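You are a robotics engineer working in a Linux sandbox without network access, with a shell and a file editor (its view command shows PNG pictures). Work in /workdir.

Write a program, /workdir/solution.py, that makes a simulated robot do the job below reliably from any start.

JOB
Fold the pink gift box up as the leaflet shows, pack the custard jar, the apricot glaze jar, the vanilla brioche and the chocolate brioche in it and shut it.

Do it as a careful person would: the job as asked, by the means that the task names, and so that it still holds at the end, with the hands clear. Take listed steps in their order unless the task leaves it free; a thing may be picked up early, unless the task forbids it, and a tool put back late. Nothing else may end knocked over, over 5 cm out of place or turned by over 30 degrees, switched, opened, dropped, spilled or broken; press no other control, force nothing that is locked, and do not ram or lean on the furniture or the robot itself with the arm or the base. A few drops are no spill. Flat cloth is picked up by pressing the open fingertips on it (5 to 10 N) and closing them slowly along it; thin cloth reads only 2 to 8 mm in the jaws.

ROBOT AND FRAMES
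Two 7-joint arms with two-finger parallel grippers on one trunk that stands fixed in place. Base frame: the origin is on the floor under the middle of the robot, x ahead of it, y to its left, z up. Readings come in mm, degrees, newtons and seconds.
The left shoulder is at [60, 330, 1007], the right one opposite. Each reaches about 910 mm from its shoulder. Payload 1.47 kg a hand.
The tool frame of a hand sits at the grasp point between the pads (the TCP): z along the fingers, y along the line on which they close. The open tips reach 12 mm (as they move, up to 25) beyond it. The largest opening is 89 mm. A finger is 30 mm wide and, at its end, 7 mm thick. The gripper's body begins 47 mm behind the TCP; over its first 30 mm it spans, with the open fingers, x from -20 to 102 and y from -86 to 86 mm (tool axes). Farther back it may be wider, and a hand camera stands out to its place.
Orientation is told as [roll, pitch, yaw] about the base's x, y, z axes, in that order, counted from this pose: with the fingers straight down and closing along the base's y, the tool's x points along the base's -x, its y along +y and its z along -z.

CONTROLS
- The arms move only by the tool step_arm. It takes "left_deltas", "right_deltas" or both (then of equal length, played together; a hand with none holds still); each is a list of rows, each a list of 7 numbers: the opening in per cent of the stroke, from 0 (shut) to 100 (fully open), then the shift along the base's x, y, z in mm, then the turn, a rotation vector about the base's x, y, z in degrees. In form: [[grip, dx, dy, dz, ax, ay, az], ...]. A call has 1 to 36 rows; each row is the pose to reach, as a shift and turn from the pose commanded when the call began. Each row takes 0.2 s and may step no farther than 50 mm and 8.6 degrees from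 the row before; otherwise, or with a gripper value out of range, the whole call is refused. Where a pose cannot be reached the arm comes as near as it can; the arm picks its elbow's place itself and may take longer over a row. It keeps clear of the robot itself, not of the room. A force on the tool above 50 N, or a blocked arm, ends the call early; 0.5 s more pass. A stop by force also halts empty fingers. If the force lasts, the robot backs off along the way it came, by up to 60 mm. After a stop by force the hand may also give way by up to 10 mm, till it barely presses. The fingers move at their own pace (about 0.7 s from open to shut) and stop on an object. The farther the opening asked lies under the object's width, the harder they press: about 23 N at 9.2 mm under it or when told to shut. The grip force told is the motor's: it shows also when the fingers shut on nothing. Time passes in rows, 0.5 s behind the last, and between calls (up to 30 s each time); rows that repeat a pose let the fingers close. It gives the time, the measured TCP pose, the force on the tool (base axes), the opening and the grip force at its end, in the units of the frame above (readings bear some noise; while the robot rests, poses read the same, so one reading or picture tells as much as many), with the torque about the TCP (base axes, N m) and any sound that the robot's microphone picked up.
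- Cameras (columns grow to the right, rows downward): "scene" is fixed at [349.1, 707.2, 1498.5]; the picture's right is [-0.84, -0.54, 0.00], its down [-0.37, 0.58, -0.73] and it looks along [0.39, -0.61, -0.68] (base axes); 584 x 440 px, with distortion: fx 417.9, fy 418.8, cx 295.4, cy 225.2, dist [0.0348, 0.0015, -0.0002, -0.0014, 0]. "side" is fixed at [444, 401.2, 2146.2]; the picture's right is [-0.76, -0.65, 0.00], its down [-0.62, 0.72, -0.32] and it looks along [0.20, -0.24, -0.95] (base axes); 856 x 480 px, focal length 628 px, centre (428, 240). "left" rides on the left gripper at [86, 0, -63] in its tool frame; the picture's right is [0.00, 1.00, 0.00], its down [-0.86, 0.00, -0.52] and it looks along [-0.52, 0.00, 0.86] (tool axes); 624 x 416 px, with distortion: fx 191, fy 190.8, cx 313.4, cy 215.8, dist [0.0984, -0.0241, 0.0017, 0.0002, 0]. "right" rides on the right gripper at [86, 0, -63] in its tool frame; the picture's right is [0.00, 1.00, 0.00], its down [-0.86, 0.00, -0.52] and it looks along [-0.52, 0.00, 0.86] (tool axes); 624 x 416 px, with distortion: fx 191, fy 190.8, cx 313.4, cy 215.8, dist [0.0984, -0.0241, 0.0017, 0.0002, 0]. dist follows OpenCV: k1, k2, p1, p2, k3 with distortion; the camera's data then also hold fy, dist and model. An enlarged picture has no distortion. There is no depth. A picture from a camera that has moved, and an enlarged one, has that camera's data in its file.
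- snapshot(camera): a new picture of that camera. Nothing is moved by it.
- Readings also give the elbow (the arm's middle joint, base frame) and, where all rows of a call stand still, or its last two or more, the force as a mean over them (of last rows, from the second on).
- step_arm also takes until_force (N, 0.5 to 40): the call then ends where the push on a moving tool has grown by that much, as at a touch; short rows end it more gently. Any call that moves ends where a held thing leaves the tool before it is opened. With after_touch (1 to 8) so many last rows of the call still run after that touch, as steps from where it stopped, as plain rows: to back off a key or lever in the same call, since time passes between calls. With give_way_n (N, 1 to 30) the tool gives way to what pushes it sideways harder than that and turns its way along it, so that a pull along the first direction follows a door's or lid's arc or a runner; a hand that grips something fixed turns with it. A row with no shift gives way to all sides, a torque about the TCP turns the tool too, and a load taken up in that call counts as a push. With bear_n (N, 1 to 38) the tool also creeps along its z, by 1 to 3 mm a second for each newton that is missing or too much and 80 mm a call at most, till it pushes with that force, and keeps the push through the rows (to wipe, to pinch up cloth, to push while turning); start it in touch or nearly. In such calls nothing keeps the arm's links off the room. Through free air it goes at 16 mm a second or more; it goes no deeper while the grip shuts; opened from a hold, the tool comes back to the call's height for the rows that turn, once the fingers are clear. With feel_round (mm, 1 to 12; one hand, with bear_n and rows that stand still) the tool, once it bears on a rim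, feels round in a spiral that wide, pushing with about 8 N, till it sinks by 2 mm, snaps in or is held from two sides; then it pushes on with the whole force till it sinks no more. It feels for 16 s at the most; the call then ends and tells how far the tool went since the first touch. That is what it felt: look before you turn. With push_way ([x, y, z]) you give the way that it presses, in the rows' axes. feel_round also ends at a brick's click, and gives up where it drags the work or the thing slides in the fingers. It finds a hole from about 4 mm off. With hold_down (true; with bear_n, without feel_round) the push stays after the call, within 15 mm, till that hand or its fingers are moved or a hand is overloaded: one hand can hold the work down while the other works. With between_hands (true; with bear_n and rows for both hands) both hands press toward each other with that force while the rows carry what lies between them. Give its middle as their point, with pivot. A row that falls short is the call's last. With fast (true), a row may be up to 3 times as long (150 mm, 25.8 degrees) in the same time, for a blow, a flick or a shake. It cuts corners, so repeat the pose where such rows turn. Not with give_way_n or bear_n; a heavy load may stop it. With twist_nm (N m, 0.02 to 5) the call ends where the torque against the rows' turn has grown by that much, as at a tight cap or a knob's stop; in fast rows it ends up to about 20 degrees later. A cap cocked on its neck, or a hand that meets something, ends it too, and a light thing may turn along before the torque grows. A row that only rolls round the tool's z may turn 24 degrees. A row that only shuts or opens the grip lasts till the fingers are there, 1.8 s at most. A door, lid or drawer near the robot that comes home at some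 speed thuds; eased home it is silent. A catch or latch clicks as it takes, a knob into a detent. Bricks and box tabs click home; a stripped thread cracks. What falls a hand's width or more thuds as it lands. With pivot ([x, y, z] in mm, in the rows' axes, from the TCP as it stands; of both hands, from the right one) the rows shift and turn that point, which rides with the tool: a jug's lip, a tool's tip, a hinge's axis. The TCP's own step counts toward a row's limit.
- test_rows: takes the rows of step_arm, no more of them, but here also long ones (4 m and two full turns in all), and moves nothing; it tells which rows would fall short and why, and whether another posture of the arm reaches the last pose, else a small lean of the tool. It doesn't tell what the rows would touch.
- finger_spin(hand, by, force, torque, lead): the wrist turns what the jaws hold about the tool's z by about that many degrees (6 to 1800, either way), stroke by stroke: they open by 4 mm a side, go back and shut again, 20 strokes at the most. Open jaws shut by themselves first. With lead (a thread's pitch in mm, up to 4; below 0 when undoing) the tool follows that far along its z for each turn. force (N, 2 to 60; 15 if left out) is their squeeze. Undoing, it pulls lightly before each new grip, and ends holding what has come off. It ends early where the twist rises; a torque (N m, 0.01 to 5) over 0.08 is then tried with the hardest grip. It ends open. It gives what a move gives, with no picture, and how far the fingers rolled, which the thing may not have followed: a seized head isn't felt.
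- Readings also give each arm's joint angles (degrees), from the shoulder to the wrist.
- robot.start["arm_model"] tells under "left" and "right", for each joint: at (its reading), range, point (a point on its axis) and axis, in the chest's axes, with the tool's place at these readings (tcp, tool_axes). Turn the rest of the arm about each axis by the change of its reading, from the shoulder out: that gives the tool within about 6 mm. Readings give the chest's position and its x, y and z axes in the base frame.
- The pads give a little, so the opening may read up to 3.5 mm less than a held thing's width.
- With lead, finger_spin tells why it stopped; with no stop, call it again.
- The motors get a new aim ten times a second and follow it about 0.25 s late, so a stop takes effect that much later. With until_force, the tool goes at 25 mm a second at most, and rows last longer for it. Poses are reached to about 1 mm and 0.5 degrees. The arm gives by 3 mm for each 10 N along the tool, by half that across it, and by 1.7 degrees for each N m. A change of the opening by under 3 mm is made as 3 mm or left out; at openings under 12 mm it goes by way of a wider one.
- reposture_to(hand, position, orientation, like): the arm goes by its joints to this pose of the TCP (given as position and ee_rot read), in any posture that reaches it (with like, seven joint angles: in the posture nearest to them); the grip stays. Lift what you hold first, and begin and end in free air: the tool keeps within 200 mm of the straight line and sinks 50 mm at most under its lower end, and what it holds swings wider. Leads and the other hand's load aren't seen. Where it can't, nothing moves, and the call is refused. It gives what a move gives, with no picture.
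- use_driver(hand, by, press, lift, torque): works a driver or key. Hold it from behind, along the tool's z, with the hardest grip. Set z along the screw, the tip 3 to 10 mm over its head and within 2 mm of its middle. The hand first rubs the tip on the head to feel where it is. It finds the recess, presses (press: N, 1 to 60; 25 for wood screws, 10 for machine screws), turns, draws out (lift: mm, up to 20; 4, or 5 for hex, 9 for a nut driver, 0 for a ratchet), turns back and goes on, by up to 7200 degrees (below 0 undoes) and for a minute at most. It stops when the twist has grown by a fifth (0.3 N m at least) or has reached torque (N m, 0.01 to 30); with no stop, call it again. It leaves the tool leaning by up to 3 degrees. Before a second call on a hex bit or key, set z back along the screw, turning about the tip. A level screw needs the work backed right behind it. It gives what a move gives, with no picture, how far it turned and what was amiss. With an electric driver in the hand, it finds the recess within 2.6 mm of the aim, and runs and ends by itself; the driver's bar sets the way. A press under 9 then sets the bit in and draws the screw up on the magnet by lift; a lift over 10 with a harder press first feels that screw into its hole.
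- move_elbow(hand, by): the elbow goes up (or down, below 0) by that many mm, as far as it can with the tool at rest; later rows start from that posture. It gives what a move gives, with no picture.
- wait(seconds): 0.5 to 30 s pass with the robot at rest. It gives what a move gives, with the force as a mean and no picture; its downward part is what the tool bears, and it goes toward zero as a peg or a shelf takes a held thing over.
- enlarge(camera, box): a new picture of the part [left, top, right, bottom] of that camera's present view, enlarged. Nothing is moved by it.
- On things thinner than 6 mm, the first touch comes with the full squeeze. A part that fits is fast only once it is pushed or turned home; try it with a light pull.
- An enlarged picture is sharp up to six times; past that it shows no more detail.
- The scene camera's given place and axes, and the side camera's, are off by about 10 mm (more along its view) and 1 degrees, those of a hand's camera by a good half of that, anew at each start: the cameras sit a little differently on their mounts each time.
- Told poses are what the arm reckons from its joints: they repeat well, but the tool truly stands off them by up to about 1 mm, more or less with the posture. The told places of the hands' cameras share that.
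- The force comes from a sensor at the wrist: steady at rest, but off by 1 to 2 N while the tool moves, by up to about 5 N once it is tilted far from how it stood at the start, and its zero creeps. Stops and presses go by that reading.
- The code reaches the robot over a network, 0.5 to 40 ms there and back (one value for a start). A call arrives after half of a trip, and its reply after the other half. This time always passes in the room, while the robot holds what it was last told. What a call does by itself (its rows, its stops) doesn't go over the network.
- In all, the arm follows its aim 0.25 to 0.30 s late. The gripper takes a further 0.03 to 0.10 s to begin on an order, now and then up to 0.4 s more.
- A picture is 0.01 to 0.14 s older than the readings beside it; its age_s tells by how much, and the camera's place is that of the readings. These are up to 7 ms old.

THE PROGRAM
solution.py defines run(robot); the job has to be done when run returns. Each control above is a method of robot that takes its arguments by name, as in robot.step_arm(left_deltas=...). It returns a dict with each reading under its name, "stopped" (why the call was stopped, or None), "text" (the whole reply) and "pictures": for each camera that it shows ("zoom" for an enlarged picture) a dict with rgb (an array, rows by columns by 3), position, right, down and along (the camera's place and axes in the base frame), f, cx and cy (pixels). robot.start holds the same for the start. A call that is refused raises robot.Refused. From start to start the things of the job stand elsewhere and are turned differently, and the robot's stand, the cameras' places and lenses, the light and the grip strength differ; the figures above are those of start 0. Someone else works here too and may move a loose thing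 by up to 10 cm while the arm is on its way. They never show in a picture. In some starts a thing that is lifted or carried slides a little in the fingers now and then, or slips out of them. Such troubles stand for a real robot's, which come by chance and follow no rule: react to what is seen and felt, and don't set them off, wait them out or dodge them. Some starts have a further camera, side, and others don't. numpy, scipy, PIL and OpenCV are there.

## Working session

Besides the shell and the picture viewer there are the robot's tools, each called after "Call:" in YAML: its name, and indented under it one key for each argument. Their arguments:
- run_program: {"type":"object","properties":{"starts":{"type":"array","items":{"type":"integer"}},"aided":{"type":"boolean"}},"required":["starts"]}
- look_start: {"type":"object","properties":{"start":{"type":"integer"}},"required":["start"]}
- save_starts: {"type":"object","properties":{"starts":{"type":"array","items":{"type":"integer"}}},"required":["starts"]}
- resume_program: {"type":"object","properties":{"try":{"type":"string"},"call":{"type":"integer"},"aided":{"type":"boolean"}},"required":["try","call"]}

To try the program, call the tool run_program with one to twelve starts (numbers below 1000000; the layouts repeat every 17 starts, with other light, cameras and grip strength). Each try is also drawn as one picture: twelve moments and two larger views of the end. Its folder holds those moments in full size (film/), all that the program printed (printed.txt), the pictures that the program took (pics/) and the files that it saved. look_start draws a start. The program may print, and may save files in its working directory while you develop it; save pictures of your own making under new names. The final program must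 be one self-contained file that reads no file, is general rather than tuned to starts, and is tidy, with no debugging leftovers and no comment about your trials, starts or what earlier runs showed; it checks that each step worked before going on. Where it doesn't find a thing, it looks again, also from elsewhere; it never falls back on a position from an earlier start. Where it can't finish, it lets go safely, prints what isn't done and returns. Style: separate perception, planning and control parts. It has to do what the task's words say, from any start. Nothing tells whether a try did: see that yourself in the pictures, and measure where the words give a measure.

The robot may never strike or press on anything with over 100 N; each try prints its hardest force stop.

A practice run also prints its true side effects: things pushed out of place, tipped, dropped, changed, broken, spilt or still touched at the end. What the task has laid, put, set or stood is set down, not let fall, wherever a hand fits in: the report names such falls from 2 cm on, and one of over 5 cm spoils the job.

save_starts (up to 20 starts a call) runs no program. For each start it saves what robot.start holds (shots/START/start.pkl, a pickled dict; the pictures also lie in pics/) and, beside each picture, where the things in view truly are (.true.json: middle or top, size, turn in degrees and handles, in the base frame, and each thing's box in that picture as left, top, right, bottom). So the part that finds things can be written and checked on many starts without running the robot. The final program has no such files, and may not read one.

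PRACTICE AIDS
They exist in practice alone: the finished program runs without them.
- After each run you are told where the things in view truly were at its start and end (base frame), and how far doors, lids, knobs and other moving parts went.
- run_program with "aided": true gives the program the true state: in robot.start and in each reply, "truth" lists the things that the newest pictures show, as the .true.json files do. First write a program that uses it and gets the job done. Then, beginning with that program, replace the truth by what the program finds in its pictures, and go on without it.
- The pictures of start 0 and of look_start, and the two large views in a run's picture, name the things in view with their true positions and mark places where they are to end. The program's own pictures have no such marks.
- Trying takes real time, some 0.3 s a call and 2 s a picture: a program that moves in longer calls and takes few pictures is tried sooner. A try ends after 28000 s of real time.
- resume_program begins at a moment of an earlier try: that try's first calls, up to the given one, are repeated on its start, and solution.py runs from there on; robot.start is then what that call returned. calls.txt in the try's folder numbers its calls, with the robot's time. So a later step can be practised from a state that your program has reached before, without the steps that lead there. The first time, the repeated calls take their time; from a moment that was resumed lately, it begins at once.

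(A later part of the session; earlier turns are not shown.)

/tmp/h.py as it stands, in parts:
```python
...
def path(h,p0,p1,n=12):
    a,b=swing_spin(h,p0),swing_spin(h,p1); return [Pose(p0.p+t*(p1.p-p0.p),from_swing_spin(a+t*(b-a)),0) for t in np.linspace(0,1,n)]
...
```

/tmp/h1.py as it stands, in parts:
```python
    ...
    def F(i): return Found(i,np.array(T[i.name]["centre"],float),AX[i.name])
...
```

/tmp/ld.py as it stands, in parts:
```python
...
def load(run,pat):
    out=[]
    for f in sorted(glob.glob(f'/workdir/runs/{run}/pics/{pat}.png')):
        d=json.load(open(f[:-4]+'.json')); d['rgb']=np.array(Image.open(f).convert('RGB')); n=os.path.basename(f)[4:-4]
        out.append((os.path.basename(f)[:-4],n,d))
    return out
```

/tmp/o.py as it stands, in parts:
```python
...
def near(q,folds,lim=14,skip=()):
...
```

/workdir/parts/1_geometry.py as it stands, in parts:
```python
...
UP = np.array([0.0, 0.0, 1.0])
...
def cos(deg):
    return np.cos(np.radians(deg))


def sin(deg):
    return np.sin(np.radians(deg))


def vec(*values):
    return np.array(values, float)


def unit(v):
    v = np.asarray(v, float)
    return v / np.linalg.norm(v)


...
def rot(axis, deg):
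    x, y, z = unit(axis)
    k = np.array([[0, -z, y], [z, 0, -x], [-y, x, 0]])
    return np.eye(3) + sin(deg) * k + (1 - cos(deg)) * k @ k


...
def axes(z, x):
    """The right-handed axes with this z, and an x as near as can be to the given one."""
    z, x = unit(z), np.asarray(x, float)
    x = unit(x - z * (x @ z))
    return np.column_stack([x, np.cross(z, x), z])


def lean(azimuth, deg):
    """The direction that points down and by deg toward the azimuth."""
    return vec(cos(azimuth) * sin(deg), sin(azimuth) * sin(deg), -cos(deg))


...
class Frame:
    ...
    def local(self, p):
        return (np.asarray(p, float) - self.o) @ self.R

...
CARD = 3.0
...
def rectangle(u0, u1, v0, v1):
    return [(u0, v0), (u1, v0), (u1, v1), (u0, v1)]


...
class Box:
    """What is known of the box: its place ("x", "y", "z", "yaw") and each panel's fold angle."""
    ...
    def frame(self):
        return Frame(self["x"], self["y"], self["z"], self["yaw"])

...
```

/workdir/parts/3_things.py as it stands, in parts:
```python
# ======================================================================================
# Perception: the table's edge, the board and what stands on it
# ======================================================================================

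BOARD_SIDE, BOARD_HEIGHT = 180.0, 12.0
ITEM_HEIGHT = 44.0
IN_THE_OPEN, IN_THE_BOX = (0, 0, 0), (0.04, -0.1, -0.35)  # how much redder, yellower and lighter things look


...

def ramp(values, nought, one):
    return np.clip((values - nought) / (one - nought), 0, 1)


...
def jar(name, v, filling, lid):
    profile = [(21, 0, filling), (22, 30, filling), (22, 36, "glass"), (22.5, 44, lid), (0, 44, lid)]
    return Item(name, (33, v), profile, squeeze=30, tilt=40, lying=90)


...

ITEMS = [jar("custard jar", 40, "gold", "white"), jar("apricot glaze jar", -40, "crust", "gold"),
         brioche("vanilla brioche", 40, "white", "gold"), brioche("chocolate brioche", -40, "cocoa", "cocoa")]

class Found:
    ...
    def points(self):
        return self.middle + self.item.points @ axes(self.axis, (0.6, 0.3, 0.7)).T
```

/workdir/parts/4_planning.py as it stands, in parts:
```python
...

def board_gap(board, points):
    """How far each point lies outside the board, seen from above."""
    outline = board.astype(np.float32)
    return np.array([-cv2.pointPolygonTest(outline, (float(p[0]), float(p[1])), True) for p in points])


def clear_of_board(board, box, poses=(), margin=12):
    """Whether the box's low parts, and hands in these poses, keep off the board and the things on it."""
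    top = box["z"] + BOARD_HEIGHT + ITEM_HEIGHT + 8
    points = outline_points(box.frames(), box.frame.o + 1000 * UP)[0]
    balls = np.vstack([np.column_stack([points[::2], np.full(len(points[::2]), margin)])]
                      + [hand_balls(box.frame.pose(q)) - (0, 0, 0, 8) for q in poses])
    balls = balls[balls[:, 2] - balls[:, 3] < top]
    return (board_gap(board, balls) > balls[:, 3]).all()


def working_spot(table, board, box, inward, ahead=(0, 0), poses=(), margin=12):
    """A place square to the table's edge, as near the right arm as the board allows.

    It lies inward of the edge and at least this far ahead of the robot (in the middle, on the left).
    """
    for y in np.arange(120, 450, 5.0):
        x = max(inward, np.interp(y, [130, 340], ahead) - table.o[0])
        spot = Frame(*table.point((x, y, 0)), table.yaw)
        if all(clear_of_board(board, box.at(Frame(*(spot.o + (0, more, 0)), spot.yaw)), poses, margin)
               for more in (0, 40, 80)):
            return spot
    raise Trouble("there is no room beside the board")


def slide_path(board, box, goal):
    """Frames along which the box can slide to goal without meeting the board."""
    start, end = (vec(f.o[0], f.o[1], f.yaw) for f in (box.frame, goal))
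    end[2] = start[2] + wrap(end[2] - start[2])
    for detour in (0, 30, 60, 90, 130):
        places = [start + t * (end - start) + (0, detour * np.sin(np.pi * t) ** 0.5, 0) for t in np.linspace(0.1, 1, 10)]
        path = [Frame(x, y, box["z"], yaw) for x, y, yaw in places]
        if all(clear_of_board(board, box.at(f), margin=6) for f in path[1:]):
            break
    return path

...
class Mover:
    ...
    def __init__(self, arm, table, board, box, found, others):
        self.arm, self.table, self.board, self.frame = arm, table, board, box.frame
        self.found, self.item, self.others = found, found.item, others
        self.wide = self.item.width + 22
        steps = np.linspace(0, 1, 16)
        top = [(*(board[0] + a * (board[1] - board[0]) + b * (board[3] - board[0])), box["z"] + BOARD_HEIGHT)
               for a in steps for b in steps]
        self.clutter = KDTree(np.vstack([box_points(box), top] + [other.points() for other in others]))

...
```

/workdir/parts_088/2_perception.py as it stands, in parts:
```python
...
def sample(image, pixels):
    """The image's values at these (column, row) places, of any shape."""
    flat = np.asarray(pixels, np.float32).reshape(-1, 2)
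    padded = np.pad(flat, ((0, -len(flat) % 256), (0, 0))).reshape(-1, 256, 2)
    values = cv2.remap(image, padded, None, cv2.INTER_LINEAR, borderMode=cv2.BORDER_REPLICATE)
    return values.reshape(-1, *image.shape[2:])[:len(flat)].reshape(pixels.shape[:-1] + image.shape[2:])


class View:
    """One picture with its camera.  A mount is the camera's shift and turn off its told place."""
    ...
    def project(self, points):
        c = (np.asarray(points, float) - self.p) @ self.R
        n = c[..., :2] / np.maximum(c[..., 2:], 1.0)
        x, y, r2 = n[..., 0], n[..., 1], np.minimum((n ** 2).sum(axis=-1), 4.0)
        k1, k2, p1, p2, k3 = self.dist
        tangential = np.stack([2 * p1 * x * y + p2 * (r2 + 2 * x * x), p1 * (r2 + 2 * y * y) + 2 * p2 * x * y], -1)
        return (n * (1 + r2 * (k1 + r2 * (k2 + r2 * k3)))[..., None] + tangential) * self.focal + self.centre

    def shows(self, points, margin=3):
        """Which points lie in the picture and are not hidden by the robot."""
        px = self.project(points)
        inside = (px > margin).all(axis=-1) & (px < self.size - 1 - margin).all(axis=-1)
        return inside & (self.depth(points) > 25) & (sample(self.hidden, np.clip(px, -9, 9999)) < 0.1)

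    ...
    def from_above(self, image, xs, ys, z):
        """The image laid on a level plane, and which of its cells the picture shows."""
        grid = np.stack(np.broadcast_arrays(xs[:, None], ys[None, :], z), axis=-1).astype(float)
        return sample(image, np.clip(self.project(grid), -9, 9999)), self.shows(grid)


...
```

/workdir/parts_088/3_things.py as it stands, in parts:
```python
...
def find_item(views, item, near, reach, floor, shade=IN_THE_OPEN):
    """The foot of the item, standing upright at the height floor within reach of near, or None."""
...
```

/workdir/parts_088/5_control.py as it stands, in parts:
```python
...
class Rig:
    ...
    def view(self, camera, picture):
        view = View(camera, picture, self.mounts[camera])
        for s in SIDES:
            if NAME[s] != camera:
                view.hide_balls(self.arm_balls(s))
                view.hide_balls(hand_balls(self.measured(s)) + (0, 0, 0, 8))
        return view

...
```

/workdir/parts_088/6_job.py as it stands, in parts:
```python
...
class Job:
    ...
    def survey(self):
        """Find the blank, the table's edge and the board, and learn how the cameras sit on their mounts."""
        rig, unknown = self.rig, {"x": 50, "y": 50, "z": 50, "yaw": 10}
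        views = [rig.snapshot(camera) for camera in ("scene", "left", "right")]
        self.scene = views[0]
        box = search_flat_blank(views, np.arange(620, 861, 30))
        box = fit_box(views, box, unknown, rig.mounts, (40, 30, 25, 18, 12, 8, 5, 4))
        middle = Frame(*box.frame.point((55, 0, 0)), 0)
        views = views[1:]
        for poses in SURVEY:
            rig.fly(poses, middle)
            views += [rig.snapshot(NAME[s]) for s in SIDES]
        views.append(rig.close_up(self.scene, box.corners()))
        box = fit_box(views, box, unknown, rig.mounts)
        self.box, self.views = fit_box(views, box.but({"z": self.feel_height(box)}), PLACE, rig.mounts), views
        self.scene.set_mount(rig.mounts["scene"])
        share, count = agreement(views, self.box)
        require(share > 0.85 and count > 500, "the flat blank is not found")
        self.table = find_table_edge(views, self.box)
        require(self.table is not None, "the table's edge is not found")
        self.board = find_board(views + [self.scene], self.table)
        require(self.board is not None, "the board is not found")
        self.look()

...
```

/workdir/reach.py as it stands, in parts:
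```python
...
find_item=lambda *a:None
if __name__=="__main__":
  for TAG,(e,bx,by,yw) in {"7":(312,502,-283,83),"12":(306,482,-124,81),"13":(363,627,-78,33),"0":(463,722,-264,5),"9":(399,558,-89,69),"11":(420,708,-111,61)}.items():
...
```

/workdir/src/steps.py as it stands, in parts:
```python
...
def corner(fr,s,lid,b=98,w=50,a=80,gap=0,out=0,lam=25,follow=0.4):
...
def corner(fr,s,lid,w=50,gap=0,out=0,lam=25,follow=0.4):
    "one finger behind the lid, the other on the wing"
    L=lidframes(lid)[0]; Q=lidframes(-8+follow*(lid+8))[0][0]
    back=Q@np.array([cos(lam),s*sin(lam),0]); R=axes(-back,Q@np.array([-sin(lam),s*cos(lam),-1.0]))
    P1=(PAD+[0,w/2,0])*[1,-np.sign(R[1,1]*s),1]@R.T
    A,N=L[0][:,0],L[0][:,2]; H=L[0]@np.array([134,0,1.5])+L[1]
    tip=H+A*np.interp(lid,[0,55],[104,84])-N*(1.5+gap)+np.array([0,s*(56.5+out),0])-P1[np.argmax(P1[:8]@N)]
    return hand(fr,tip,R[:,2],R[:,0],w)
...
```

View /workdir/view/s.png

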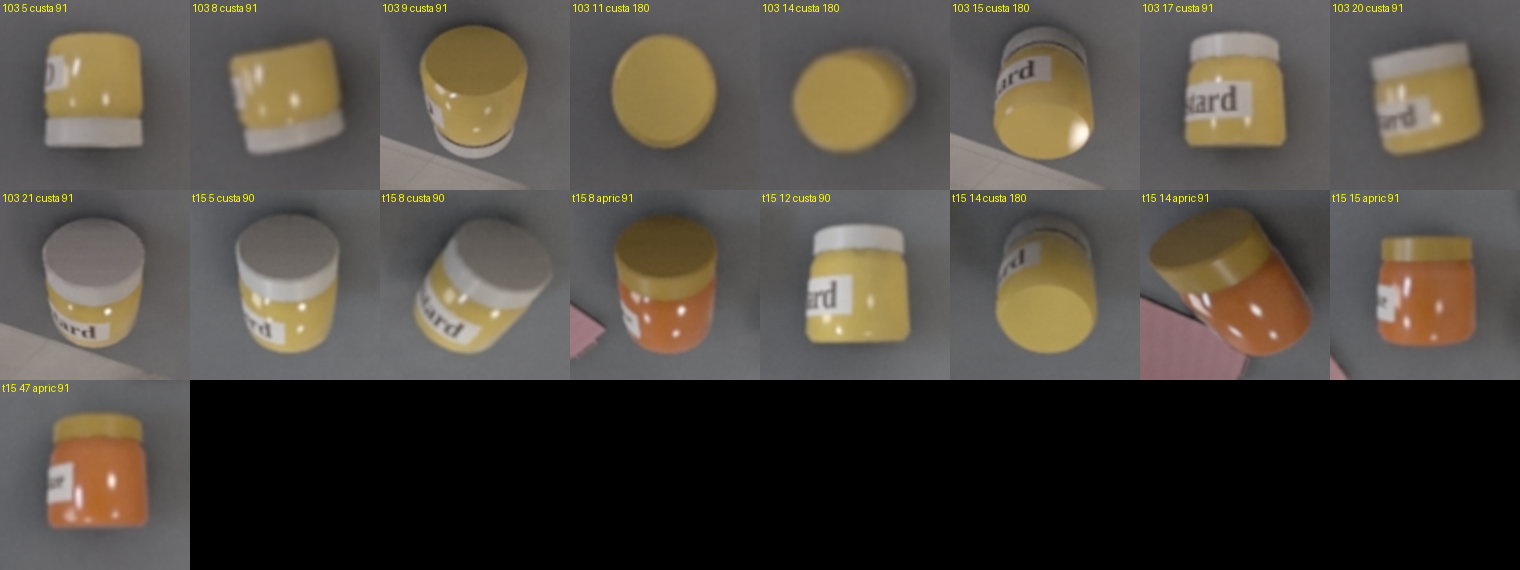

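```bash
cd /workdir && python3 - <<'E'
p='parts/3_things.py'; s=open(p).read()
s=s.replace('''[(21, 0, filling), (22, 30, filling), (22, 36, "glass"), (22.5, 44, lid), (0, 44, lid)]''','''[(21, 0, filling), (22.5, 2, filling), (22, 33, filling), (21, 36, lid), (21, 44, lid), (0, 44, lid)]''')
s=s.replace('40, "gold", "white")','40, "custard", "white")').replace('-40, "crust", "gold")','-40, "apricot", "gold")').replace('40, "white", "gold")','40, "white", "vanilla")').replace('"cocoa", "cocoa")','"brown", "chocolate")')
open(p,'w').write(s)
E
cat parts/[1-7]_*.py > /tmp/new.py; cat parts_088/[1-7]_*.py > /tmp/old.py
cat > /tmp/data.py <<'E'
# dataset of packing pictures: (run, name, picture, mount, box xy yaw, board, truth start, truth end)
import glob,json,pickle,re,os,sys,numpy as np
from PIL import Image
sys.path.insert(0,'/tmp'); import old as O
LAY={}
for k in range(17):
    T={}
    for f in glob.glob(f'/workdir/shots/{k}/pics/*.true.json'):
        d=json.load(open(f))
        for t in (d if isinstance(d,list) else d['things']): T[t['name']]=t
    LAY[k]=T
D=[]
for r in sorted(glob.glob('/workdir/runs/08[2378]_start*')):
    k=int(r.split('start')[1])%17; T=LAY[k]
    st=sorted(glob.glob(r+'/state7.pkl')); S=pickle.load(open(st[0],'rb')) if st else None
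    fs=sorted(glob.glob(r+'/pics/*_right.json')); n=0
    for f in fs:
        j=json.load(open(f)); num=int(os.path.basename(f)[:3])
        if num<280 or j['along'][2]>-0.97: continue
        j['rgb']=np.array(Image.open(f[:-5]+'.png').convert('RGB')); n+=1
        D.append(dict(run=os.path.basename(r),num=num,pic=j,mount=S['mounts']['right'] if S else np.zeros(6),k=k,box=S and S['box']))
    print(os.path.basename(r),n,bool(S),[n for n in T if 'jar' in n or 'brio' in n or 'board' in n].__len__(),end='; ')
pickle.dump((D,LAY),open('/tmp/D.pkl','wb'))
E
python3 /tmp/data.py
cat > /tmp/tones.py <<'E'
import pickle,sys,numpy as np,collections
sys.path.insert(0,'/tmp'); import old as O; from new import *
D,LAY=pickle.load(open('/tmp/D.pkl','rb'))
def tone_of(view):
    log=np.log(view.smooth+4); tone=np.stack([log[...,0]-log[...,1],log[...,1]-log[...,2],log[...,1]],-1)
    grey=(abs(tone[...,0])<0.12)&(abs(tone[...,1])<0.2)&(view.hidden<0.1)&(view.light>100)
    return tone-np.median(tone[grey],axis=0)
R=collections.defaultdict(lambda:collections.defaultdict(list))
def add(run,v,T,item,m,a,where):
    Q=axes(a,(0.6,0.3,0.7)); p=m+item.points@Q.T; n=item.normals@Q.T; w=n@unit(v.p-m); ok=(w>0.45)&v.shows(p)
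    t=sample(T,v.project(p))
    for c in set(item.colours):
        k=ok&(item.colours==c)
        if k.sum(): R[where,item.name[:3],c][run].append(np.column_stack([t[k],n[k,2]]))
for d in D:
    v=View('right',d['pic'],d['mount']); T=tone_of(v); ov=O.View('right',d['pic'],d['mount'])
    for item,oi in zip(ITEMS,O.ITEMS):
        t=LAY[d['k']].get(item.name)
        if t and np.hypot(*(v.p[:2]-t['centre'][:2]))<170:
            f=O.find_item([ov],oi,np.array(t['centre'],float),10,752)
            if f is not None: add(d['run'],v,T,item,f+22*UP,UP,'open')
        if abs(v.p[2]-1015)<12 and v.p[1]>60:
            f=O.find_item([ov],oi,v.p-(20,0,0),80,743,O.IN_THE_BOX)
            if f is not None: add(d['run'],v,T,item,f+22*UP,UP,'box')
for r in ('092_start103','092_start15'):
    L=pickle.load(open(f'/workdir/runs/{r}/log.pkl','rb')); S=pickle.load(open(f'/workdir/runs/{r}/survey.pkl','rb'))
    for k,(tag,pic,tr,ax) in enumerate(L[:23 if '103' in r else 16]):
        v=View("right",pic,S['mounts']['right']); T=tone_of(v)
        for t in tr:
            if tag!='skip' and t['tilt']>5: add(r,v,T,[i for i in ITEMS if i.name==t['name']][0],np.array(t['centre'],float),ax[t['name']],'lying')
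for key in sorted(R):
    runs={r:np.vstack(x) for r,x in R[key].items()}; A=np.vstack(list(runs.values()))
    o=f"{str(key):34}"
    for lo,hi in((0.75,1.1),(0.3,0.75),(-0.6,0.3)):
        med=np.array([np.median(x[(x[:,3]>lo)&(x[:,3]<=hi),:3],axis=0) for x in runs.values() if ((x[:,3]>lo)&(x[:,3]<=hi)).sum()>8])
        o+=" | "+(" ".join(f"{m:5.2f}±{s:.2f}" for m,s in zip(med.mean(0),med.std(0))) if len(med) else " "*32)
    print(o,len(runs))
E
python3 /tmp/tones.py
```

```text
082_start10 23 True 5; 082_start11 33 True 4; 082_start12 39 True 5; 082_start2 0 False 4; 082_start4 27 True 5; 082_start5 4 False 5; 083_start5 1 False 5; 087_start12 27 True 5; 087_start2 23 True 4; 087_start4 23 True 5; 087_start5 23 True 5; 088_start103 36 False 5; 088_start105 30 False 5; 088_start108 24 False 5; 088_start109 23 False 5; 088_start110 36 False 5; 088_start115 23 False 5; 088_start116 23 False 4; 088_start117 24 False 4; 088_start118 25 False 5; ('box', 'apr', np.str_('gold'))    |  0.27±0.01  0.72±0.02 -0.13±0.04 |  0.37±0.02  0.34±0.06 -0.26±0.05 |                                  17
('box', 'cho', np.str_('chocolate')) |  0.34±0.02  0.17±0.03 -1.03±0.05 |                                  |                                  11
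('box', 'cho', np.str_('crust'))   |  0.44±0.02  0.62±0.04 -0.37±0.05 |  0.49±0.03  0.49±0.11 -0.83±0.11 |                                  11
('box', 'cus', np.str_('white'))   |  0.06±0.01  0.04±0.02  0.29±0.07 |  0.22±0.02  0.17±0.02 -0.07±0.10 |                                  17
('box', 'van', np.str_('crust'))   |  0.41±0.02  0.65±0.03 -0.33±0.06 |  0.48±0.02  0.53±0.06 -0.74±0.09 |                                  15
('box', 'van', np.str_('vanilla')) |  0.20±0.01  0.72±0.02  0.20±0.07 |  0.31±0.02  0.74±0.03 -0.11±0.04 |                                  15
('lying', 'apr', np.str_('apricot')) |  0.49±0.00  0.40±0.00 -0.04±0.00 |  0.54±0.00  0.52±0.00 -0.16±0.00 |  0.59±0.00  0.63±0.00 -0.39±0.00 1
('lying', 'apr', np.str_('gold'))  |  0.23±0.00  0.62±0.00  0.08±0.00 |  0.26±0.00  0.74±0.00 -0.07±0.00 |  0.24±0.00  0.72±0.00 -0.60±0.00 1
('lying', 'cus', np.str_('custard')) |  0.13±0.00  0.55±0.04  0.36±0.09 |  0.14±0.00  0.53±0.02  0.23±0.07 |  0.15±0.01  0.52±0.13 -0.07±0.02 2
('lying', 'cus', np.str_('white')) |  0.03±0.00  0.05±0.01  0.45±0.10 |  0.05±0.01  0.10±0.03  0.32±0.07 |  0.04±0.01  0.03±0.02 -0.09±0.07 2
('open', 'apr', np.str_('apricot')) |                                  |                                  |  0.24±0.03  0.32±0.05 -0.19±0.10 6
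('open', 'apr', np.str_('gold'))   |  0.23±0.01  0.72±0.04  0.18±0.04 |  0.41±0.09  0.70±0.17 -0.22±0.13 |  0.45±0.01  1.10±0.06 -0.32±0.17 17
('open', 'cho', np.str_('chocolate')) |  0.29±0.01  0.15±0.02 -0.70±0.05 |  0.38±0.02  0.46±0.04 -0.54±0.13 |                                  16
('open', 'cho', np.str_('crust'))  |  0.39±0.01  0.63±0.02  0.01±0.03 |  0.38±0.02  0.64±0.04 -0.11±0.06 |                                  16
('open', 'cus', np.str_('white'))  |  0.03±0.01  0.05±0.01  0.50±0.06 |                                  |                                  16
('open', 'van', np.str_('crust'))  |  0.36±0.01  0.64±0.01  0.03±0.04 |  0.36±0.01  0.61±0.03 -0.11±0.06 |                                  16
('open', 'van', np.str_('vanilla')) |  0.17±0.01  0.72±0.01  0.46±0.05 |  0.21±0.02  0.72±0.02  0.31±0.10 |                                  16
```

```bash
cd /workdir && python3 - <<'E'
p='parts/3_things.py'; s=open(p).read()
s=s.replace('''IN_THE_OPEN, IN_THE_BOX = (0, 0, 0), (0.04, -0.1, -0.35)  # how much redder, yellower and lighter things look
''','')
s=s.replace('''BOARD_SIDE, BOARD_HEIGHT = 180.0, 12.0
ITEM_HEIGHT = 44.0
''','''BOARD_SIDE, BOARD_HEIGHT = 180.0, 12.0
''').replace("the table's edge, the board and what stands on it","the table's edge and the board")
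s=s[:s.index('def ramp(')]+'''def board_gap(board, points):
    """How far each point lies outside the board, seen from above."""
    outline = board.astype(np.float32)
    return np.array([-cv2.pointPolygonTest(outline, (float(p[0]), float(p[1])), True) for p in points])


# ======================================================================================
# Perception: the things to pack, standing, lying or upside down
# ======================================================================================

ITEM_HEIGHT = 44.0

# A tone tells how much redder, yellower and lighter than the grey table a level face looks.
WHITE, BROWN, CHOCOLATE = (0.03, 0.05, 0.5), (0.27, 0.13, -0.45), (0.29, 0.15, -0.68)
CUSTARD, VANILLA, GOLD = (0.13, 0.56, 0.42), (0.17, 0.72, 0.46), (0.23, 0.7, 0.18)
CRUST, APRICOT = (0.38, 0.63, 0.06), (0.53, 0.5, 0.03)
TONE_SPREAD = vec(0.09, 0.2, 0.38)
TURNED_FROM_LIGHT, IN_THE_BOX = vec(0.02, 0, -0.55), vec(0.04, 0, -0.3)


class Item:
    """A thing to pack, round about its axis.

    Its profile runs from its foot to its top, as (radius, height, tone up to there).  It is taken with the fingers
    leaning by tilt and told to close to squeeze.  When it lies on its side, its axis leans by lying.
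    """

    def __init__(self, name, slot, profile, squeeze, tilt, lying):
        self.name, self.slot, self.squeeze, self.tilt, self.lying = name, slot, squeeze, tilt, lying
        self.width, samples = 2 * max(corner[0] for corner in profile), []
        for (r0, z0, _), (r1, z1, tone) in zip([(0, 0, None)] + profile, profile):
            count = max(1, round(np.hypot(r1 - r0, z1 - z0) / 5))
            for t in (np.arange(count) + 0.5) / count:
                r, z, (out, up) = r0 + t * (r1 - r0), z0 + t * (z1 - z0), unit([z1 - z0, r0 - r1])
                samples += [((r * cos(a), r * sin(a), z - ITEM_HEIGHT / 2), (out * cos(a), out * sin(a), up), tone)
                            for a in np.linspace(0, 360, int(r * 1.2) + 1, endpoint=False)]
        self.points, self.normals, self.tones = np.array(samples).transpose(1, 0, 2)

    def surface(self, axis):
        """Points about its middle and their normals, when its axis points this way."""
        R = axes(axis, (1, 0, 0) if abs(axis[2]) > 0.9 else UP)
        return self.points @ R.T, self.normals @ R.T


def jar(name, v, filling, lid):
    profile = [(21, 0, filling), (22.5, 3, filling), (22, 34, filling), (21, 44, lid), (0, 44, lid)]
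    return Item(name, (33, v), profile, squeeze=30, tilt=40, lying=90)


def brioche(name, v, case, topping):
    profile = [(19, 0, case), (24.5, 22, case), (27, 27, CRUST), (23, 35, CRUST), (12, 40, CRUST),
               (10, 44, topping), (0, 44, topping)]
    return Item(name, (-22, v), profile, squeeze=45, tilt=25, lying=72)


ITEMS = [jar("custard jar", 40, CUSTARD, WHITE), jar("apricot glaze jar", -40, APRICOT, GOLD),
         brioche("vanilla brioche", 40, WHITE, VANILLA), brioche("chocolate brioche", -40, BROWN, CHOCOLATE)]


class Found:
    """An item where it is: its middle, and its axis from foot to top."""

    def __init__(self, item, middle, axis):
        self.item, self.middle, self.axis, self.upright = item, middle, axis, axis[2] > 0.9
        self.waist = middle + axis * (5 if axis[2] > -0.9 else -2)


def tones(view):
    log = np.log(view.smooth + 4)
    tone = np.stack([log[..., 0] - log[..., 1], log[..., 1] - log[..., 2], log[..., 1]], axis=-1)
    grey = (abs(tone[..., 0]) < 0.12) & (abs(tone[..., 1]) < 0.2) & (view.hidden < 0.1) & (view.light > 100)
    return tone - (np.median(tone[grey], axis=0) if grey.any() else 0)


def likeness(tone, other):
    return np.exp(-(((tone - other) / TONE_SPREAD) ** 2).sum(axis=-1))


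class ItemFinder:
    """Finds the items in some views, by the tones that their shapes would show."""

    def __init__(self, views, box, board):
        self.views, self.frame, self.board = [(view, tones(view)) for view in views], box.frame, board

    def in_box(self, point):
        return (abs(self.frame.local(point)[:2]) < (60, 95)).all()

    def ground(self, point):
        """The height of what is under the point, and the shade there."""
        if self.in_box(point):
            return self.frame.o[2] + CARD, IN_THE_BOX
        return self.frame.o[2] + BOARD_HEIGHT * (board_gap(self.board, [point])[0] < 0), np.zeros(3)

    def blobs(self, near, reach):
        """Points about which something of an item's size and tone shows."""
        cell, z, votes, counts = 3.0, self.frame.o[2] + 38, 0, 1e-3
        xs, ys = (np.arange(c - reach - 42, c + reach + 43, cell) for c in near[:2])
        shades = np.unique(np.vstack([item.tones for item in ITEMS]), axis=0) + (self.ground(vec(*near[:2], z))[1] + (0, 0, -0.1))
        for view, tone in self.views:
            laid, seen = view.from_above(tone, xs, ys, z)
            votes, counts = votes + seen * likeness(laid[:, :, None], shades).max(axis=2), counts + seen
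        radius = cell * np.hypot(*np.mgrid[-14:15, -14:15])
        inside, outside = radius < 22, (radius > 33) & (radius < 42)
        shape = inside / inside.sum() - 0.7 * outside / outside.sum()
        score = cv2.matchTemplate((votes / counts).astype(np.float32), shape.astype(np.float32), cv2.TM_CCORR)
        peaks = np.argwhere((score > 0.2) & (score == cv2.dilate(score, np.ones((15, 15)))))
        return [vec(xs[i + 14], ys[j + 14], z) for i, j in sorted(peaks, key=lambda peak: -score[tuple(peak)])[:10]]

    def match(self, item, axis, near, reach, step):
        """(score, Found) for the place within reach of near where the item, its axis that way, fits best."""
        (points, normals), (ground, shade) = item.surface(axis), self.ground(near)
        offsets = np.arange(-reach, reach + 0.1, step)
        middles = np.array([(near[0] + a, near[1] + b, ground - points[:, 2].min()) for a in offsets for b in offsets])
        expected, score, weight = item.tones + shade + np.outer(1 - normals[:, 2], TURNED_FROM_LIGHT), 0, 0
        for view, tone in self.views:
            facing = normals @ unit(view.p - near)
            face, rim = facing > 0.25, abs(facing - 0.1) < 0.3
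            spots = middles[:, None] + np.vstack([points[face], (points + 6 * normals)[rim]])
            shares = np.r_[facing[face] / facing[face].sum(), np.full(rim.sum(), -0.5 / rim.sum())] * view.shows(spots)
            alike = likeness(sample(tone, np.clip(view.project(spots), -9, 9999)), np.vstack([expected[face], expected[rim]]))
            score, weight = score + (shares * alike).sum(axis=1), weight + np.maximum(shares, 0).sum(axis=1)
        score = score / np.maximum(weight, 0.8)
        return score.max(), Found(item, middles[score.argmax()], axis)

    def fit(self, item, near):
        """(score, Found) for the best attitude and place of the item about near."""
        attitudes = [UP, -UP] + [lean(heading, 180 - item.lying) for heading in range(0, 360, 20)]
        rough = sorted((self.match(item, axis, near, 15, 5) for axis in attitudes), key=lambda fit: -fit[0])[:3]
        return max((self.match(item, rot(UP, turn) @ found.axis, found.middle, 4, 2)
                    for _, found in rough for turn in (0, -7, 7)), key=lambda fit: fit[0])

    def find(self, near, reach):
        """{item: Found} within reach of near.  Each place goes to the item that fits it best."""
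        fits = [max((self.fit(item, blob) for item in ITEMS), key=lambda fit: fit[0]) for blob in self.blobs(near, reach)]
        seen = {}
        for score, found in sorted(fits, key=lambda fit: -fit[0]):
            if score > 0.36 and all(np.linalg.norm(found.middle - other.middle) > 36 for other in seen.values()):
                found.score = score
                seen.setdefault(found.item, found)
        return seen
'''
open(p,'w').write(s)
p='parts/4_planning.py'; s=open(p).read()
old=s[s.index('def board_gap('):s.index('def clear_of_board(')]
s=s.replace(old,'').replace("[other.points() for other in others]","[other.middle + other.item.surface(other.axis)[0] for other in others]")
open(p,'w').write(s)
E
cat parts/[1-7]_*.py > /tmp/new.py
cat > /tmp/tf.py <<'E'
import pickle,sys,numpy as np,time,re,glob
sys.path.insert(0,'/tmp'); from new import *
from multiprocessing import Pool
D,LAY=pickle.load(open('/tmp/D.pkl','rb'))
END={'103':(528,169,-2),'105':(531,234,0),'108':(488,120,0),'109':(490,116,0),'110':(490,125,-1),'115':(486,250,0),'116':(485,187,0),'117':(530,121,0),'118':(492,227,0)}
def board_of(k):
    T=LAY[k]; c=np.mean([T[i.name]['centre'][:2] for i in ITEMS],axis=0)
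    return np.array(rectangle(-90,90,-90,90))@rot(UP,T['custard jar']['yaw'])[:2,:2].T+c
def one(d):
    v=View('right',d['pic'],d['mount']); T=LAY[d['k']]
    if d['box']: box=Box(d['box'])
    else: x,y,a=END[d['run'][-3:]]; box=Box(dict(x=x,y=y,z=740,yaw=a))
    b=board_of(d['k']); F=ItemFinder([v],box,b); t=time.time()
    over=np.hypot(*(v.p[:2]-box.frame.o[:2]))<60 and v.p[2]<1030
    if over: seen=F.find(box.frame.o,90)
    elif v.p[1]<box['y']-170: seen=F.find(b.mean(0),260)
    else: return []
    out=[]
    for i,f in seen.items():
        if F.in_box(f.middle): e=np.linalg.norm(box.frame.local(f.middle)[:2]-i.slot); w='box' if over else 'boxfar'
        else: e=np.linalg.norm((f.middle-T[i.name]['centre'])[:2]); w='open'
        out.append((d['run'],d['num'],i.name[:3],w,round(f.score,2),round(e,1),round(f.axis[2],1),np.round(f.middle).astype(int).tolist()))
    return out+[(d['run'],d['num'],'n','box' if over else 'open',len(seen),time.time()-t)]
if __name__=='__main__':
    R=sum(Pool(8).map(one,D),[]); pickle.dump(R,open('/tmp/R.pkl','wb'))
    for w in('open','box'):
        for n in('cus','apr','van','cho'):
            g=np.array([r[4:6] for r in R if r[2]==n and r[3]==w and r[5]<12 and r[6]==1]); print(w,n,len(g),'score min/5%/med',g[:,0].min(),np.percentile(g[:,0],5).round(2),np.median(g[:,0]),'err med/max',np.median(g[:,1]),g[:,1].max())
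    for r in R:
        if r[2]!='n' and r[3]!='boxfar' and (r[5]>=12 or r[6]!=1): print(r)
    import itertools
    for run,g in itertools.groupby([r for r in R if r[2]=='n'],key=lambda r:r[0]): print(run,' '.join(f"{r[3][0]}{r[4]}" for r in g))
    print('time',max(r[5] for r in R if r[2]=='n'))
E
nproc; export OMP_NUM_THREADS=1 OPENBLAS_NUM_THREADS=1; time python3 /tmp/tf.py
```

```text
2multiprocessing.pool.RemoteTraceback: 
"""
Traceback (most recent call last):
  File "/tmp/tf.py", line 12, in one
    else: x,y,a=END[d['run'][-3:]]; box=Box(dict(x=x,y=y,z=740,yaw=a))
                ~~~^^^^^^^^^^^^^^^
KeyError: 'rt5'
"""

The above exception was the direct cause of the following exception:

Traceback (most recent call last):
  File "/tmp/tf.py", line 25, in <module>
    R=sum(Pool(8).map(one,D),[]); pickle.dump(R,open('/tmp/R.pkl','wb'))
          ~~~~~~~~~~~^^^^^^^
KeyError: 'rt5'

real	5m16.748s
user	10m22.617s
sys	0m1.959s
```

```bash
cd /workdir && export OMP_NUM_THREADS=1 OPENBLAS_NUM_THREADS=1; sed -i "s/Pool(8).map(one,D)/Pool(2).map(one,[d for d in D if d['run'][:3] in('087','088') and not (d['run'][-3:] in('103','105','110') and d['num']>(417 if '103' in d['run'] else 395))],4)/" /tmp/tf.py; time python3 /tmp/tf.py
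```

```text
open cus 26 score min/5%/med 0.6 0.72 0.83 err med/max 2.8 10.1
open apr 46 score min/5%/med 0.38 0.5 0.715 err med/max 3.4 10.5
open van 70 score min/5%/med 0.46 0.6 0.68 err med/max 2.8499999999999996 8.9
open cho 94 score min/5%/med 0.38 0.46 0.59 err med/max 2.95 10.9
box cus 50 score min/5%/med 0.75 0.76 0.865 err med/max 5.4 11.0
box apr 38 score min/5%/med 0.75 0.79 0.86 err med/max 6.7 11.2
box van 22 score min/5%/med 0.4 0.44 0.56 err med/max 4.9 10.8
box cho 6 score min/5%/med 0.36 0.36 0.405 err med/max 7.1 8.5
('087_start12', 310, 'cus', 'open', np.float64(0.89), np.float64(31.9), np.float64(1.0), [452, -104, 774])
('087_start12', 318, 'cus', 'open', np.float64(0.88), np.float64(30.9), np.float64(1.0), [452, -103, 774])
('087_start12', 337, 'cus', 'open', np.float64(0.54), np.float64(192.6), np.float64(1.0), [286, 35, 762])
('087_start12', 341, 'cus', 'open', np.float64(0.55), np.float64(404.2), np.float64(-0.0), [694, -391, 762])
('087_start12', 360, 'cus', 'open', np.float64(0.53), np.float64(192.9), np.float64(1.0), [284, 34, 762])
('087_start12', 364, 'cus', 'open', np.float64(0.56), np.float64(308.2), np.float64(-0.0), [572, -354, 762])
('087_start12', 382, 'van', 'open', np.float64(0.66), np.float64(249.0), np.float64(-1.0), [288, -121, 762])
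('087_start12', 382, 'cus', 'open', np.float64(0.55), np.float64(192.1), np.float64(1.0), [286, 34, 762])
('087_start12', 386, 'cus', 'open', np.float64(0.61), np.float64(344.6), np.float64(-0.0), [582, -389, 762])
('087_start12', 386, 'van', 'open', np.float64(0.57), np.float64(258.1), np.float64(0.3), [318, -228, 765])
('087_start2', 326, 'van', 'open', np.float64(0.4), np.float64(249.0), np.float64(-1.0), [830, 15, 762])
('087_start2', 349, 'cus', 'open', np.float64(0.56), np.float64(323.8), np.float64(-0.0), [728, -375, 762])
('087_start2', 372, 'cus', 'open', np.float64(0.59), np.float64(317.7), np.float64(-0.0), [598, -378, 762])
('087_start2', 390, 'van', 'open', np.float64(0.48), np.float64(396.8), np.float64(-1.0), [340, 100, 762])
('087_start2', 394, 'cus', 'open', np.float64(0.57), np.float64(289.2), np.float64(-0.0), [590, -348, 762])
('087_start2', 394, 'van', 'open', np.float64(0.42), np.float64(397.6), np.float64(0.3), [344, 106, 765])
('087_start4', 328, 'cus', 'open', np.float64(0.46), np.float64(328.7), np.float64(1.0), [296, 38, 762])
('087_start4', 332, 'cus', 'open', np.float64(0.54), np.float64(303.5), np.float64(-0.0), [432, -404, 762])
('087_start4', 351, 'cus', 'open', np.float64(0.46), np.float64(327.6), np.float64(1.0), [296, 36, 762])
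('087_start4', 355, 'cus', 'open', np.float64(0.56), np.float64(262.9), np.float64(-0.0), [740, -340, 762])
('087_start4', 372, 'van', 'open', np.float64(0.58), np.float64(210.5), np.float64(0.3), [302, -202, 764])
('087_start4', 372, 'cus', 'open', np.float64(0.47), np.float64(330.3), np.float64(1.0), [294, 38, 762])
('087_start4', 376, 'cus', 'open', np.float64(0.63), np.float64(185.1), np.float64(-0.0), [510, -310, 762])
('087_start4', 376, 'van', 'open', np.float64(0.56), np.float64(170.0), np.float64(-1.0), [386, -88, 762])
('087_start5', 313, 'van', 'open', np.float64(0.55), np.float64(201.2), np.float64(-1.0), [596, -422, 762])
('087_start5', 332, 'cus', 'open', np.float64(0.39), np.float64(361.9), np.float64(1.0), [422, 14, 762])
('087_start5', 336, 'cus', 'open', np.float64(0.55), np.float64(267.2), np.float64(-0.0), [872, -372, 763])
('087_start5', 336, 'van', 'open', np.float64(0.38), np.float64(74.4), np.float64(-1.0), [546, -150, 762])
('087_start5', 355, 'cus', 'open', np.float64(0.38), np.float64(364.6), np.float64(1.0), [420, 16, 762])
('087_start5', 359, 'van', 'open', np.float64(0.59), np.float64(94.9), np.float64(-1.0), [462, -232, 762])
('087_start5', 359, 'cus', 'open', np.float64(0.56), np.float64(173.3), np.float64(-0.0), [752, -400, 763])
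('087_start5', 377, 'van', 'open', np.float64(0.6), np.float64(125.1), np.float64(-1.0), [432, -236, 762])
('087_start5', 377, 'cus', 'open', np.float64(0.38), np.float64(372.9), np.float64(1.0), [412, 20, 762])
('087_start5', 381, 'van', 'open', np.float64(0.6), np.float64(366.7), np.float64(0.3), [872, -412, 765])
('088_start103', 336, 'van', 'open', np.float64(0.51), np.float64(435.5), np.float64(-1.0), [419, 257, 762])
('088_start103', 339, 'cus', 'open', np.float64(0.52), np.float64(243.4), np.float64(1.0), [415, 19, 762])
('088_start103', 343, 'cus', 'open', np.float64(0.6), np.float64(257.2), np.float64(-0.0), [583, -450, 762])
('088_start103', 343, 'van', 'open', np.float64(0.48), np.float64(214.4), np.float64(-1.0), [598, -358, 762])
('088_start103', 359, 'van', 'open', np.float64(0.51), np.float64(433.7), np.float64(-1.0), [419, 255, 762])
('088_start103', 362, 'cus', 'open', np.float64(0.52), np.float64(241.6), np.float64(1.0), [413, 16, 762])
('088_start103', 366, 'cus', 'open', np.float64(0.54), np.float64(198.6), np.float64(-0.0), [556, -396, 762])
('088_start103', 384, 'van', 'open', np.float64(0.59), np.float64(294.7), np.float64(-1.0), [406, -375, 762])
('088_start103', 384, 'cus', 'open', np.float64(0.52), np.float64(241.2), np.float64(1.0), [416, 17, 762])
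('088_start103', 388, 'cus', 'open', np.float64(0.62), np.float64(287.0), np.float64(-0.0), [488, -486, 762])
('088_start103', 388, 'van', 'open', np.float64(0.5), np.float64(232.3), np.float64(0.3), [466, -341, 765])
('088_start103', 407, 'van', 'open', np.float64(0.59), np.float64(294.7), np.float64(-1.0), [406, -375, 762])
('088_start103', 407, 'cus', 'open', np.float64(0.43), np.float64(401.7), np.float64(-0.0), [816, -472, 762])
('088_start103', 409, 'van', 'open', np.float64(0.62), np.float64(238.0), np.float64(-1.0), [553, -379, 762])
('088_start103', 409, 'cus', 'open', np.float64(0.43), np.float64(206.4), np.float64(1.0), [658, -354, 762])
('088_start103', 412, 'van', 'open', np.float64(0.61), np.float64(273.9), np.float64(-1.0), [315, -135, 762])
('088_start103', 412, 'cus', 'open', np.float64(0.58), np.float64(261.9), np.float64(1.0), [410, 37, 762])
('088_start103', 412, 'cho', 'open', np.float64(0.44), np.float64(226.1), np.float64(-1.0), [445, -87, 762])
('088_start103', 414, 'van', 'open', np.float64(0.58), np.float64(241.6), np.float64(-1.0), [384, -272, 762])
('088_start103', 414, 'cus', 'open', np.float64(0.58), np.float64(296.2), np.float64(1.0), [402, 71, 762])
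('088_start103', 414, 'cho', 'open', np.float64(0.36), np.float64(217.1), np.float64(-1.0), [448, -96, 762])
('088_start103', 416, 'van', 'open', np.float64(0.63), np.float64(279.4), np.float64(-1.0), [310, -125, 762])
('088_start103', 416, 'cus', 'open', np.float64(0.6), np.float64(271.4), np.float64(1.0), [409, 47, 762])
('088_start103', 416, 'cho', 'open', np.float64(0.43), np.float64(228.5), np.float64(-1.0), [441, -87, 762])
('088_start105', 326, 'cus', 'open', np.float64(0.5), np.float64(186.3), np.float64(1.0), [390, 60, 762])
('088_start105', 330, 'cus', 'open', np.float64(0.59), np.float64(327.7), np.float64(-0.0), [632, -384, 762])
('088_start105', 349, 'cus', 'open', np.float64(0.48), np.float64(186.3), np.float64(1.0), [390, 60, 762])
('088_start105', 353, 'cus', 'open', np.float64(0.59), np.float64(279.1), np.float64(-0.0), [642, -327, 762])
('088_start105', 370, 'van', 'open', np.float64(0.67), np.float64(56.5), np.float64(0.3), [546, -41, 777])
('088_start105', 370, 'cus', 'open', np.float64(0.49), np.float64(187.7), np.float64(1.0), [388, 60, 762])
('088_start105', 372, 'van', 'open', np.float64(0.59), np.float64(342.7), np.float64(-1.0), [458, -363, 762])
('088_start105', 375, 'van', 'open', np.float64(0.67), np.float64(56.5), np.float64(0.3), [546, -41, 777])
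('088_start105', 375, 'cus', 'open', np.float64(0.5), np.float64(277.0), np.float64(1.0), [300, 95, 762])
('088_start105', 379, 'van', 'open', np.float64(0.66), np.float64(53.6), np.float64(0.3), [550, -41, 777])
('088_start105', 379, 'cus', 'open', np.float64(0.58), np.float64(253.0), np.float64(-0.0), [570, -325, 762])
('088_start105', 390, 'van', 'open', np.float64(0.66), np.float64(56.5), np.float64(0.3), [546, -41, 777])
('088_start105', 390, 'cus', 'open', np.float64(0.48), np.float64(187.7), np.float64(1.0), [388, 60, 762])
('088_start105', 392, 'van', 'open', np.float64(0.58), np.float64(347.3), np.float64(-1.0), [458, -368, 762])
('088_start105', 394, 'van', 'open', np.float64(0.67), np.float64(56.7), np.float64(0.3), [546, -40, 777])
('088_start105', 394, 'cus', 'open', np.float64(0.5), np.float64(276.4), np.float64(1.0), [300, 94, 762])
('088_start108', 329, 'van', 'open', np.float64(0.59), np.float64(111.7), np.float64(0.3), [302, -295, 765])
('088_start108', 348, 'cus', 'open', np.float64(0.45), np.float64(378.7), np.float64(1.0), [258, -51, 762])
('088_start108', 352, 'cus', 'open', np.float64(0.66), np.float64(219.4), np.float64(1.0), [264, -302, 762])
('088_start108', 352, 'van', 'open', np.float64(0.53), np.float64(230.5), np.float64(-1.0), [304, -154, 762])
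('088_start108', 370, 'cus', 'open', np.float64(0.46), np.float64(374.0), np.float64(1.0), [258, -56, 762])
('088_start108', 374, 'cus', 'open', np.float64(0.59), np.float64(231.4), np.float64(-0.0), [602, -554, 762])
('088_start108', 392, 'van', 'open', np.float64(0.63), np.float64(170.8), np.float64(-1.0), [236, -450, 762])
('088_start108', 392, 'cus', 'open', np.float64(0.46), np.float64(376.2), np.float64(1.0), [258, -54, 762])
('088_start108', 396, 'cus', 'open', np.float64(0.52), np.float64(174.3), np.float64(-0.0), [432, -529, 762])
('088_start108', 396, 'van', 'open', np.float64(0.46), np.float64(287.1), np.float64(-1.0), [324, -89, 762])
('088_start109', 305, 'van', 'open', np.float64(0.68), np.float64(233.4), np.float64(-1.0), [322, -204, 762])
('088_start109', 331, 'cus', 'open', np.float64(0.52), np.float64(332.2), np.float64(-0.0), [507, -562, 762])
('088_start109', 354, 'cus', 'open', np.float64(0.59), np.float64(281.8), np.float64(-0.0), [480, -514, 762])
('088_start109', 372, 'van', 'open', np.float64(0.58), np.float64(252.1), np.float64(-1.0), [300, -238, 762])
('088_start109', 376, 'van', 'open', np.float64(0.66), np.float64(234.0), np.float64(-1.0), [318, -245, 762])
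('088_start109', 376, 'cus', 'open', np.float64(0.63), np.float64(322.4), np.float64(-0.0), [500, -553, 762])
('088_start110', 307, 'van', 'open', np.float64(0.53), np.float64(353.1), np.float64(0.3), [901, -104, 765])
('088_start110', 330, 'cus', 'open', np.float64(0.57), np.float64(90.3), np.float64(-0.0), [621, -425, 762])
('088_start110', 330, 'van', 'open', np.float64(0.48), np.float64(339.8), np.float64(0.3), [871, -453, 765])
('088_start110', 353, 'van', 'open', np.float64(0.61), np.float64(283.5), np.float64(0.3), [782, -472, 765])
('088_start110', 353, 'cus', 'open', np.float64(0.59), np.float64(218.0), np.float64(-0.0), [500, -503, 762])
('088_start110', 372, 'van', 'open', np.float64(0.47), np.float64(384.9), np.float64(-1.0), [922, -76, 762])
('088_start110', 376, 'cus', 'open', np.float64(0.61), np.float64(181.1), np.float64(-0.0), [614, -516, 762])
('088_start110', 376, 'van', 'open', np.float64(0.59), np.float64(386.2), np.float64(0.3), [899, -494, 765])
('088_start110', 392, 'van', 'open', np.float64(0.47), np.float64(384.9), np.float64(-1.0), [922, -76, 762])
('088_start110', 392, 'cho', 'open', np.float64(0.37), np.float64(104.2), np.float64(-1.0), [720, -386, 762])
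('088_start110', 394, 'van', 'open', np.float64(0.55), np.float64(224.6), np.float64(0.3), [487, -467, 765])
('088_start110', 394, 'cho', 'open', np.float64(0.37), np.float64(104.2), np.float64(-1.0), [720, -386, 762])
('088_start115', 310, 'cus', 'box', np.float64(0.75), np.float64(15.3), np.float64(1.0), [534, 287, 765])
('088_start115', 317, 'cus', 'open', np.float64(0.52), np.float64(221.7), np.float64(-0.0), [599, -294, 762])
('088_start115', 333, 'cus', 'box', np.float64(0.76), np.float64(15.5), np.float64(1.0), [534, 286, 765])
('088_start115', 336, 'cus', 'open', np.float64(0.39), np.float64(316.8), np.float64(-0.0), [862, -358, 762])
('088_start115', 340, 'cus', 'open', np.float64(0.52), np.float64(259.1), np.float64(-0.0), [788, -332, 762])
('088_start115', 355, 'van', 'box', np.float64(0.64), np.float64(13.2), np.float64(1.0), [477, 292, 765])
('088_start115', 358, 'van', 'open', np.float64(0.56), np.float64(367.6), np.float64(-1.0), [392, 152, 762])
('088_start115', 358, 'cus', 'open', np.float64(0.39), np.float64(311.0), np.float64(-0.0), [856, -354, 762])
('088_start115', 362, 'cus', 'open', np.float64(0.62), np.float64(206.1), np.float64(-0.0), [664, -296, 762])
('088_start115', 362, 'van', 'open', np.float64(0.42), np.float64(53.7), np.float64(-1.0), [561, -128, 774])
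('088_start115', 377, 'van', 'box', np.float64(0.61), np.float64(13.0), np.float64(1.0), [477, 291, 765])
('088_start115', 377, 'cho', 'box', np.float64(0.46), np.float64(12.0), np.float64(1.0), [476, 210, 765])
('088_start116', 314, 'van', 'open', np.float64(0.4), np.float64(333.8), np.float64(0.3), [866, 26, 765])
('088_start116', 333, 'cus', 'open', np.float64(0.39), np.float64(323.7), np.float64(-0.0), [562, -434, 762])
('088_start116', 337, 'cus', 'open', np.float64(0.57), np.float64(327.7), np.float64(-0.0), [536, -430, 762])
('088_start116', 356, 'cus', 'open', np.float64(0.39), np.float64(320.8), np.float64(-0.0), [562, -430, 762])
('088_start116', 360, 'cus', 'open', np.float64(0.59), np.float64(323.7), np.float64(-0.0), [562, -434, 762])
('088_start116', 378, 'van', 'open', np.float64(0.55), np.float64(244.8), np.float64(-1.0), [426, -346, 762])
('088_start116', 378, 'cus', 'open', np.float64(0.4), np.float64(326.1), np.float64(-0.0), [546, -432, 762])
('088_start116', 382, 'cus', 'open', np.float64(0.6), np.float64(246.2), np.float64(-0.0), [540, -344, 762])
('088_start116', 382, 'van', 'open', np.float64(0.48), np.float64(348.1), np.float64(0.3), [374, 28, 765])
('088_start117', 329, 'cus', 'open', np.float64(0.58), np.float64(307.0), np.float64(-0.0), [718, -506, 762])
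('088_start117', 329, 'apr', 'open', np.float64(0.53), np.float64(32.3), np.float64(1.0), [749, -244, 774])
('088_start117', 329, 'van', 'open', np.float64(0.49), np.float64(380.3), np.float64(0.3), [928, -516, 765])
('088_start117', 333, 'apr', 'open', np.float64(0.64), np.float64(35.8), np.float64(1.0), [746, -242, 774])
('088_start117', 333, 'cus', 'open', np.float64(0.54), np.float64(338.4), np.float64(-0.0), [903, -440, 762])
('088_start117', 352, 'cus', 'open', np.float64(0.41), np.float64(217.2), np.float64(-0.0), [463, -114, 762])
('088_start117', 356, 'cus', 'open', np.float64(0.57), np.float64(231.9), np.float64(-0.0), [685, -436, 762])
('088_start117', 371, 'apr', 'box', np.float64(0.87), np.float64(13.0), np.float64(1.0), [563, 94, 765])
('088_start117', 375, 'van', 'open', np.float64(0.49), np.float64(303.6), np.float64(-1.0), [641, -466, 762])
('088_start117', 375, 'cus', 'open', np.float64(0.42), np.float64(213.7), np.float64(-0.0), [465, -118, 762])
('088_start117', 379, 'cus', 'open', np.float64(0.63), np.float64(315.3), np.float64(-0.0), [582, -510, 762])
('088_start117', 379, 'van', 'open', np.float64(0.44), np.float64(287.9), np.float64(0.3), [631, -444, 765])
('088_start118', 336, 'cus', 'open', np.float64(0.46), np.float64(311.7), np.float64(1.0), [305, 76, 762])
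('088_start118', 340, 'cus', 'open', np.float64(0.5), np.float64(340.6), np.float64(-0.0), [567, -420, 762])
('088_start118', 363, 'cus', 'open', np.float64(0.58), np.float64(285.9), np.float64(-0.0), [604, -364, 762])
('088_start118', 381, 'van', 'open', np.float64(0.58), np.float64(295.0), np.float64(-1.0), [425, -328, 762])
('088_start118', 385, 'van', 'open', np.float64(0.57), np.float64(206.2), np.float64(0.3), [767, -302, 765])
('088_start118', 385, 'cus', 'open', np.float64(0.52), np.float64(316.0), np.float64(-0.0), [594, -394, 762])
087_start12 o4 o4 b0 o4 o3 b1 o4 o3 b2 o3 o2 b3 o3 o3 b4
087_start2 o4 o2 b1 o3 o4 b2 o2 o2 b3 o2 o3 b4
087_start4 o4 o2 b1 o4 o4 b2 o3 o3 b3 o3 o3 b4
087_start5 o4 o3 b1 o4 o4 b2 o3 o3 b3 o3 o2 b3
088_start103 o4 o4 b2 o4 o3 b3 o3 o2 b3 o3 o3 b3 o2 o2 o3 o3 o3
088_start105 o4 o3 b1 o4 o3 b2 o3 o2 b2 o3 o2 o3 o2 b2 o3 o2 o3
088_start108 o4 o4 b1 o4 o4 b2 o3 o3 b3 o3 o3 b4
088_start109 o4 o3 b1 o3 o3 b2 o2 o3 b3 o2 o3 b4
088_start110 o4 o3 b1 o3 o4 b2 o2 o3 b3 o2 o3 b3 o2 o2
088_start115 o4 o2 b1 o3 o4 b2 o3 o3 b3 o3 o3 b4
088_start116 o4 o2 b1 o4 o4 b2 o3 o2 b3 o3 o3 b3
088_start117 o4 o4 b1 o3 o3 o4 b2 o3 o2 b3 o3 o3 b3
088_start118 o3 o4 b1 o2 o3 o4 o3 b2 o2 o2 b3 o2 o3 b4
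time 3.263357162475586
real	3m7.577s
user	6m9.141s
sys	0m0.897s
```

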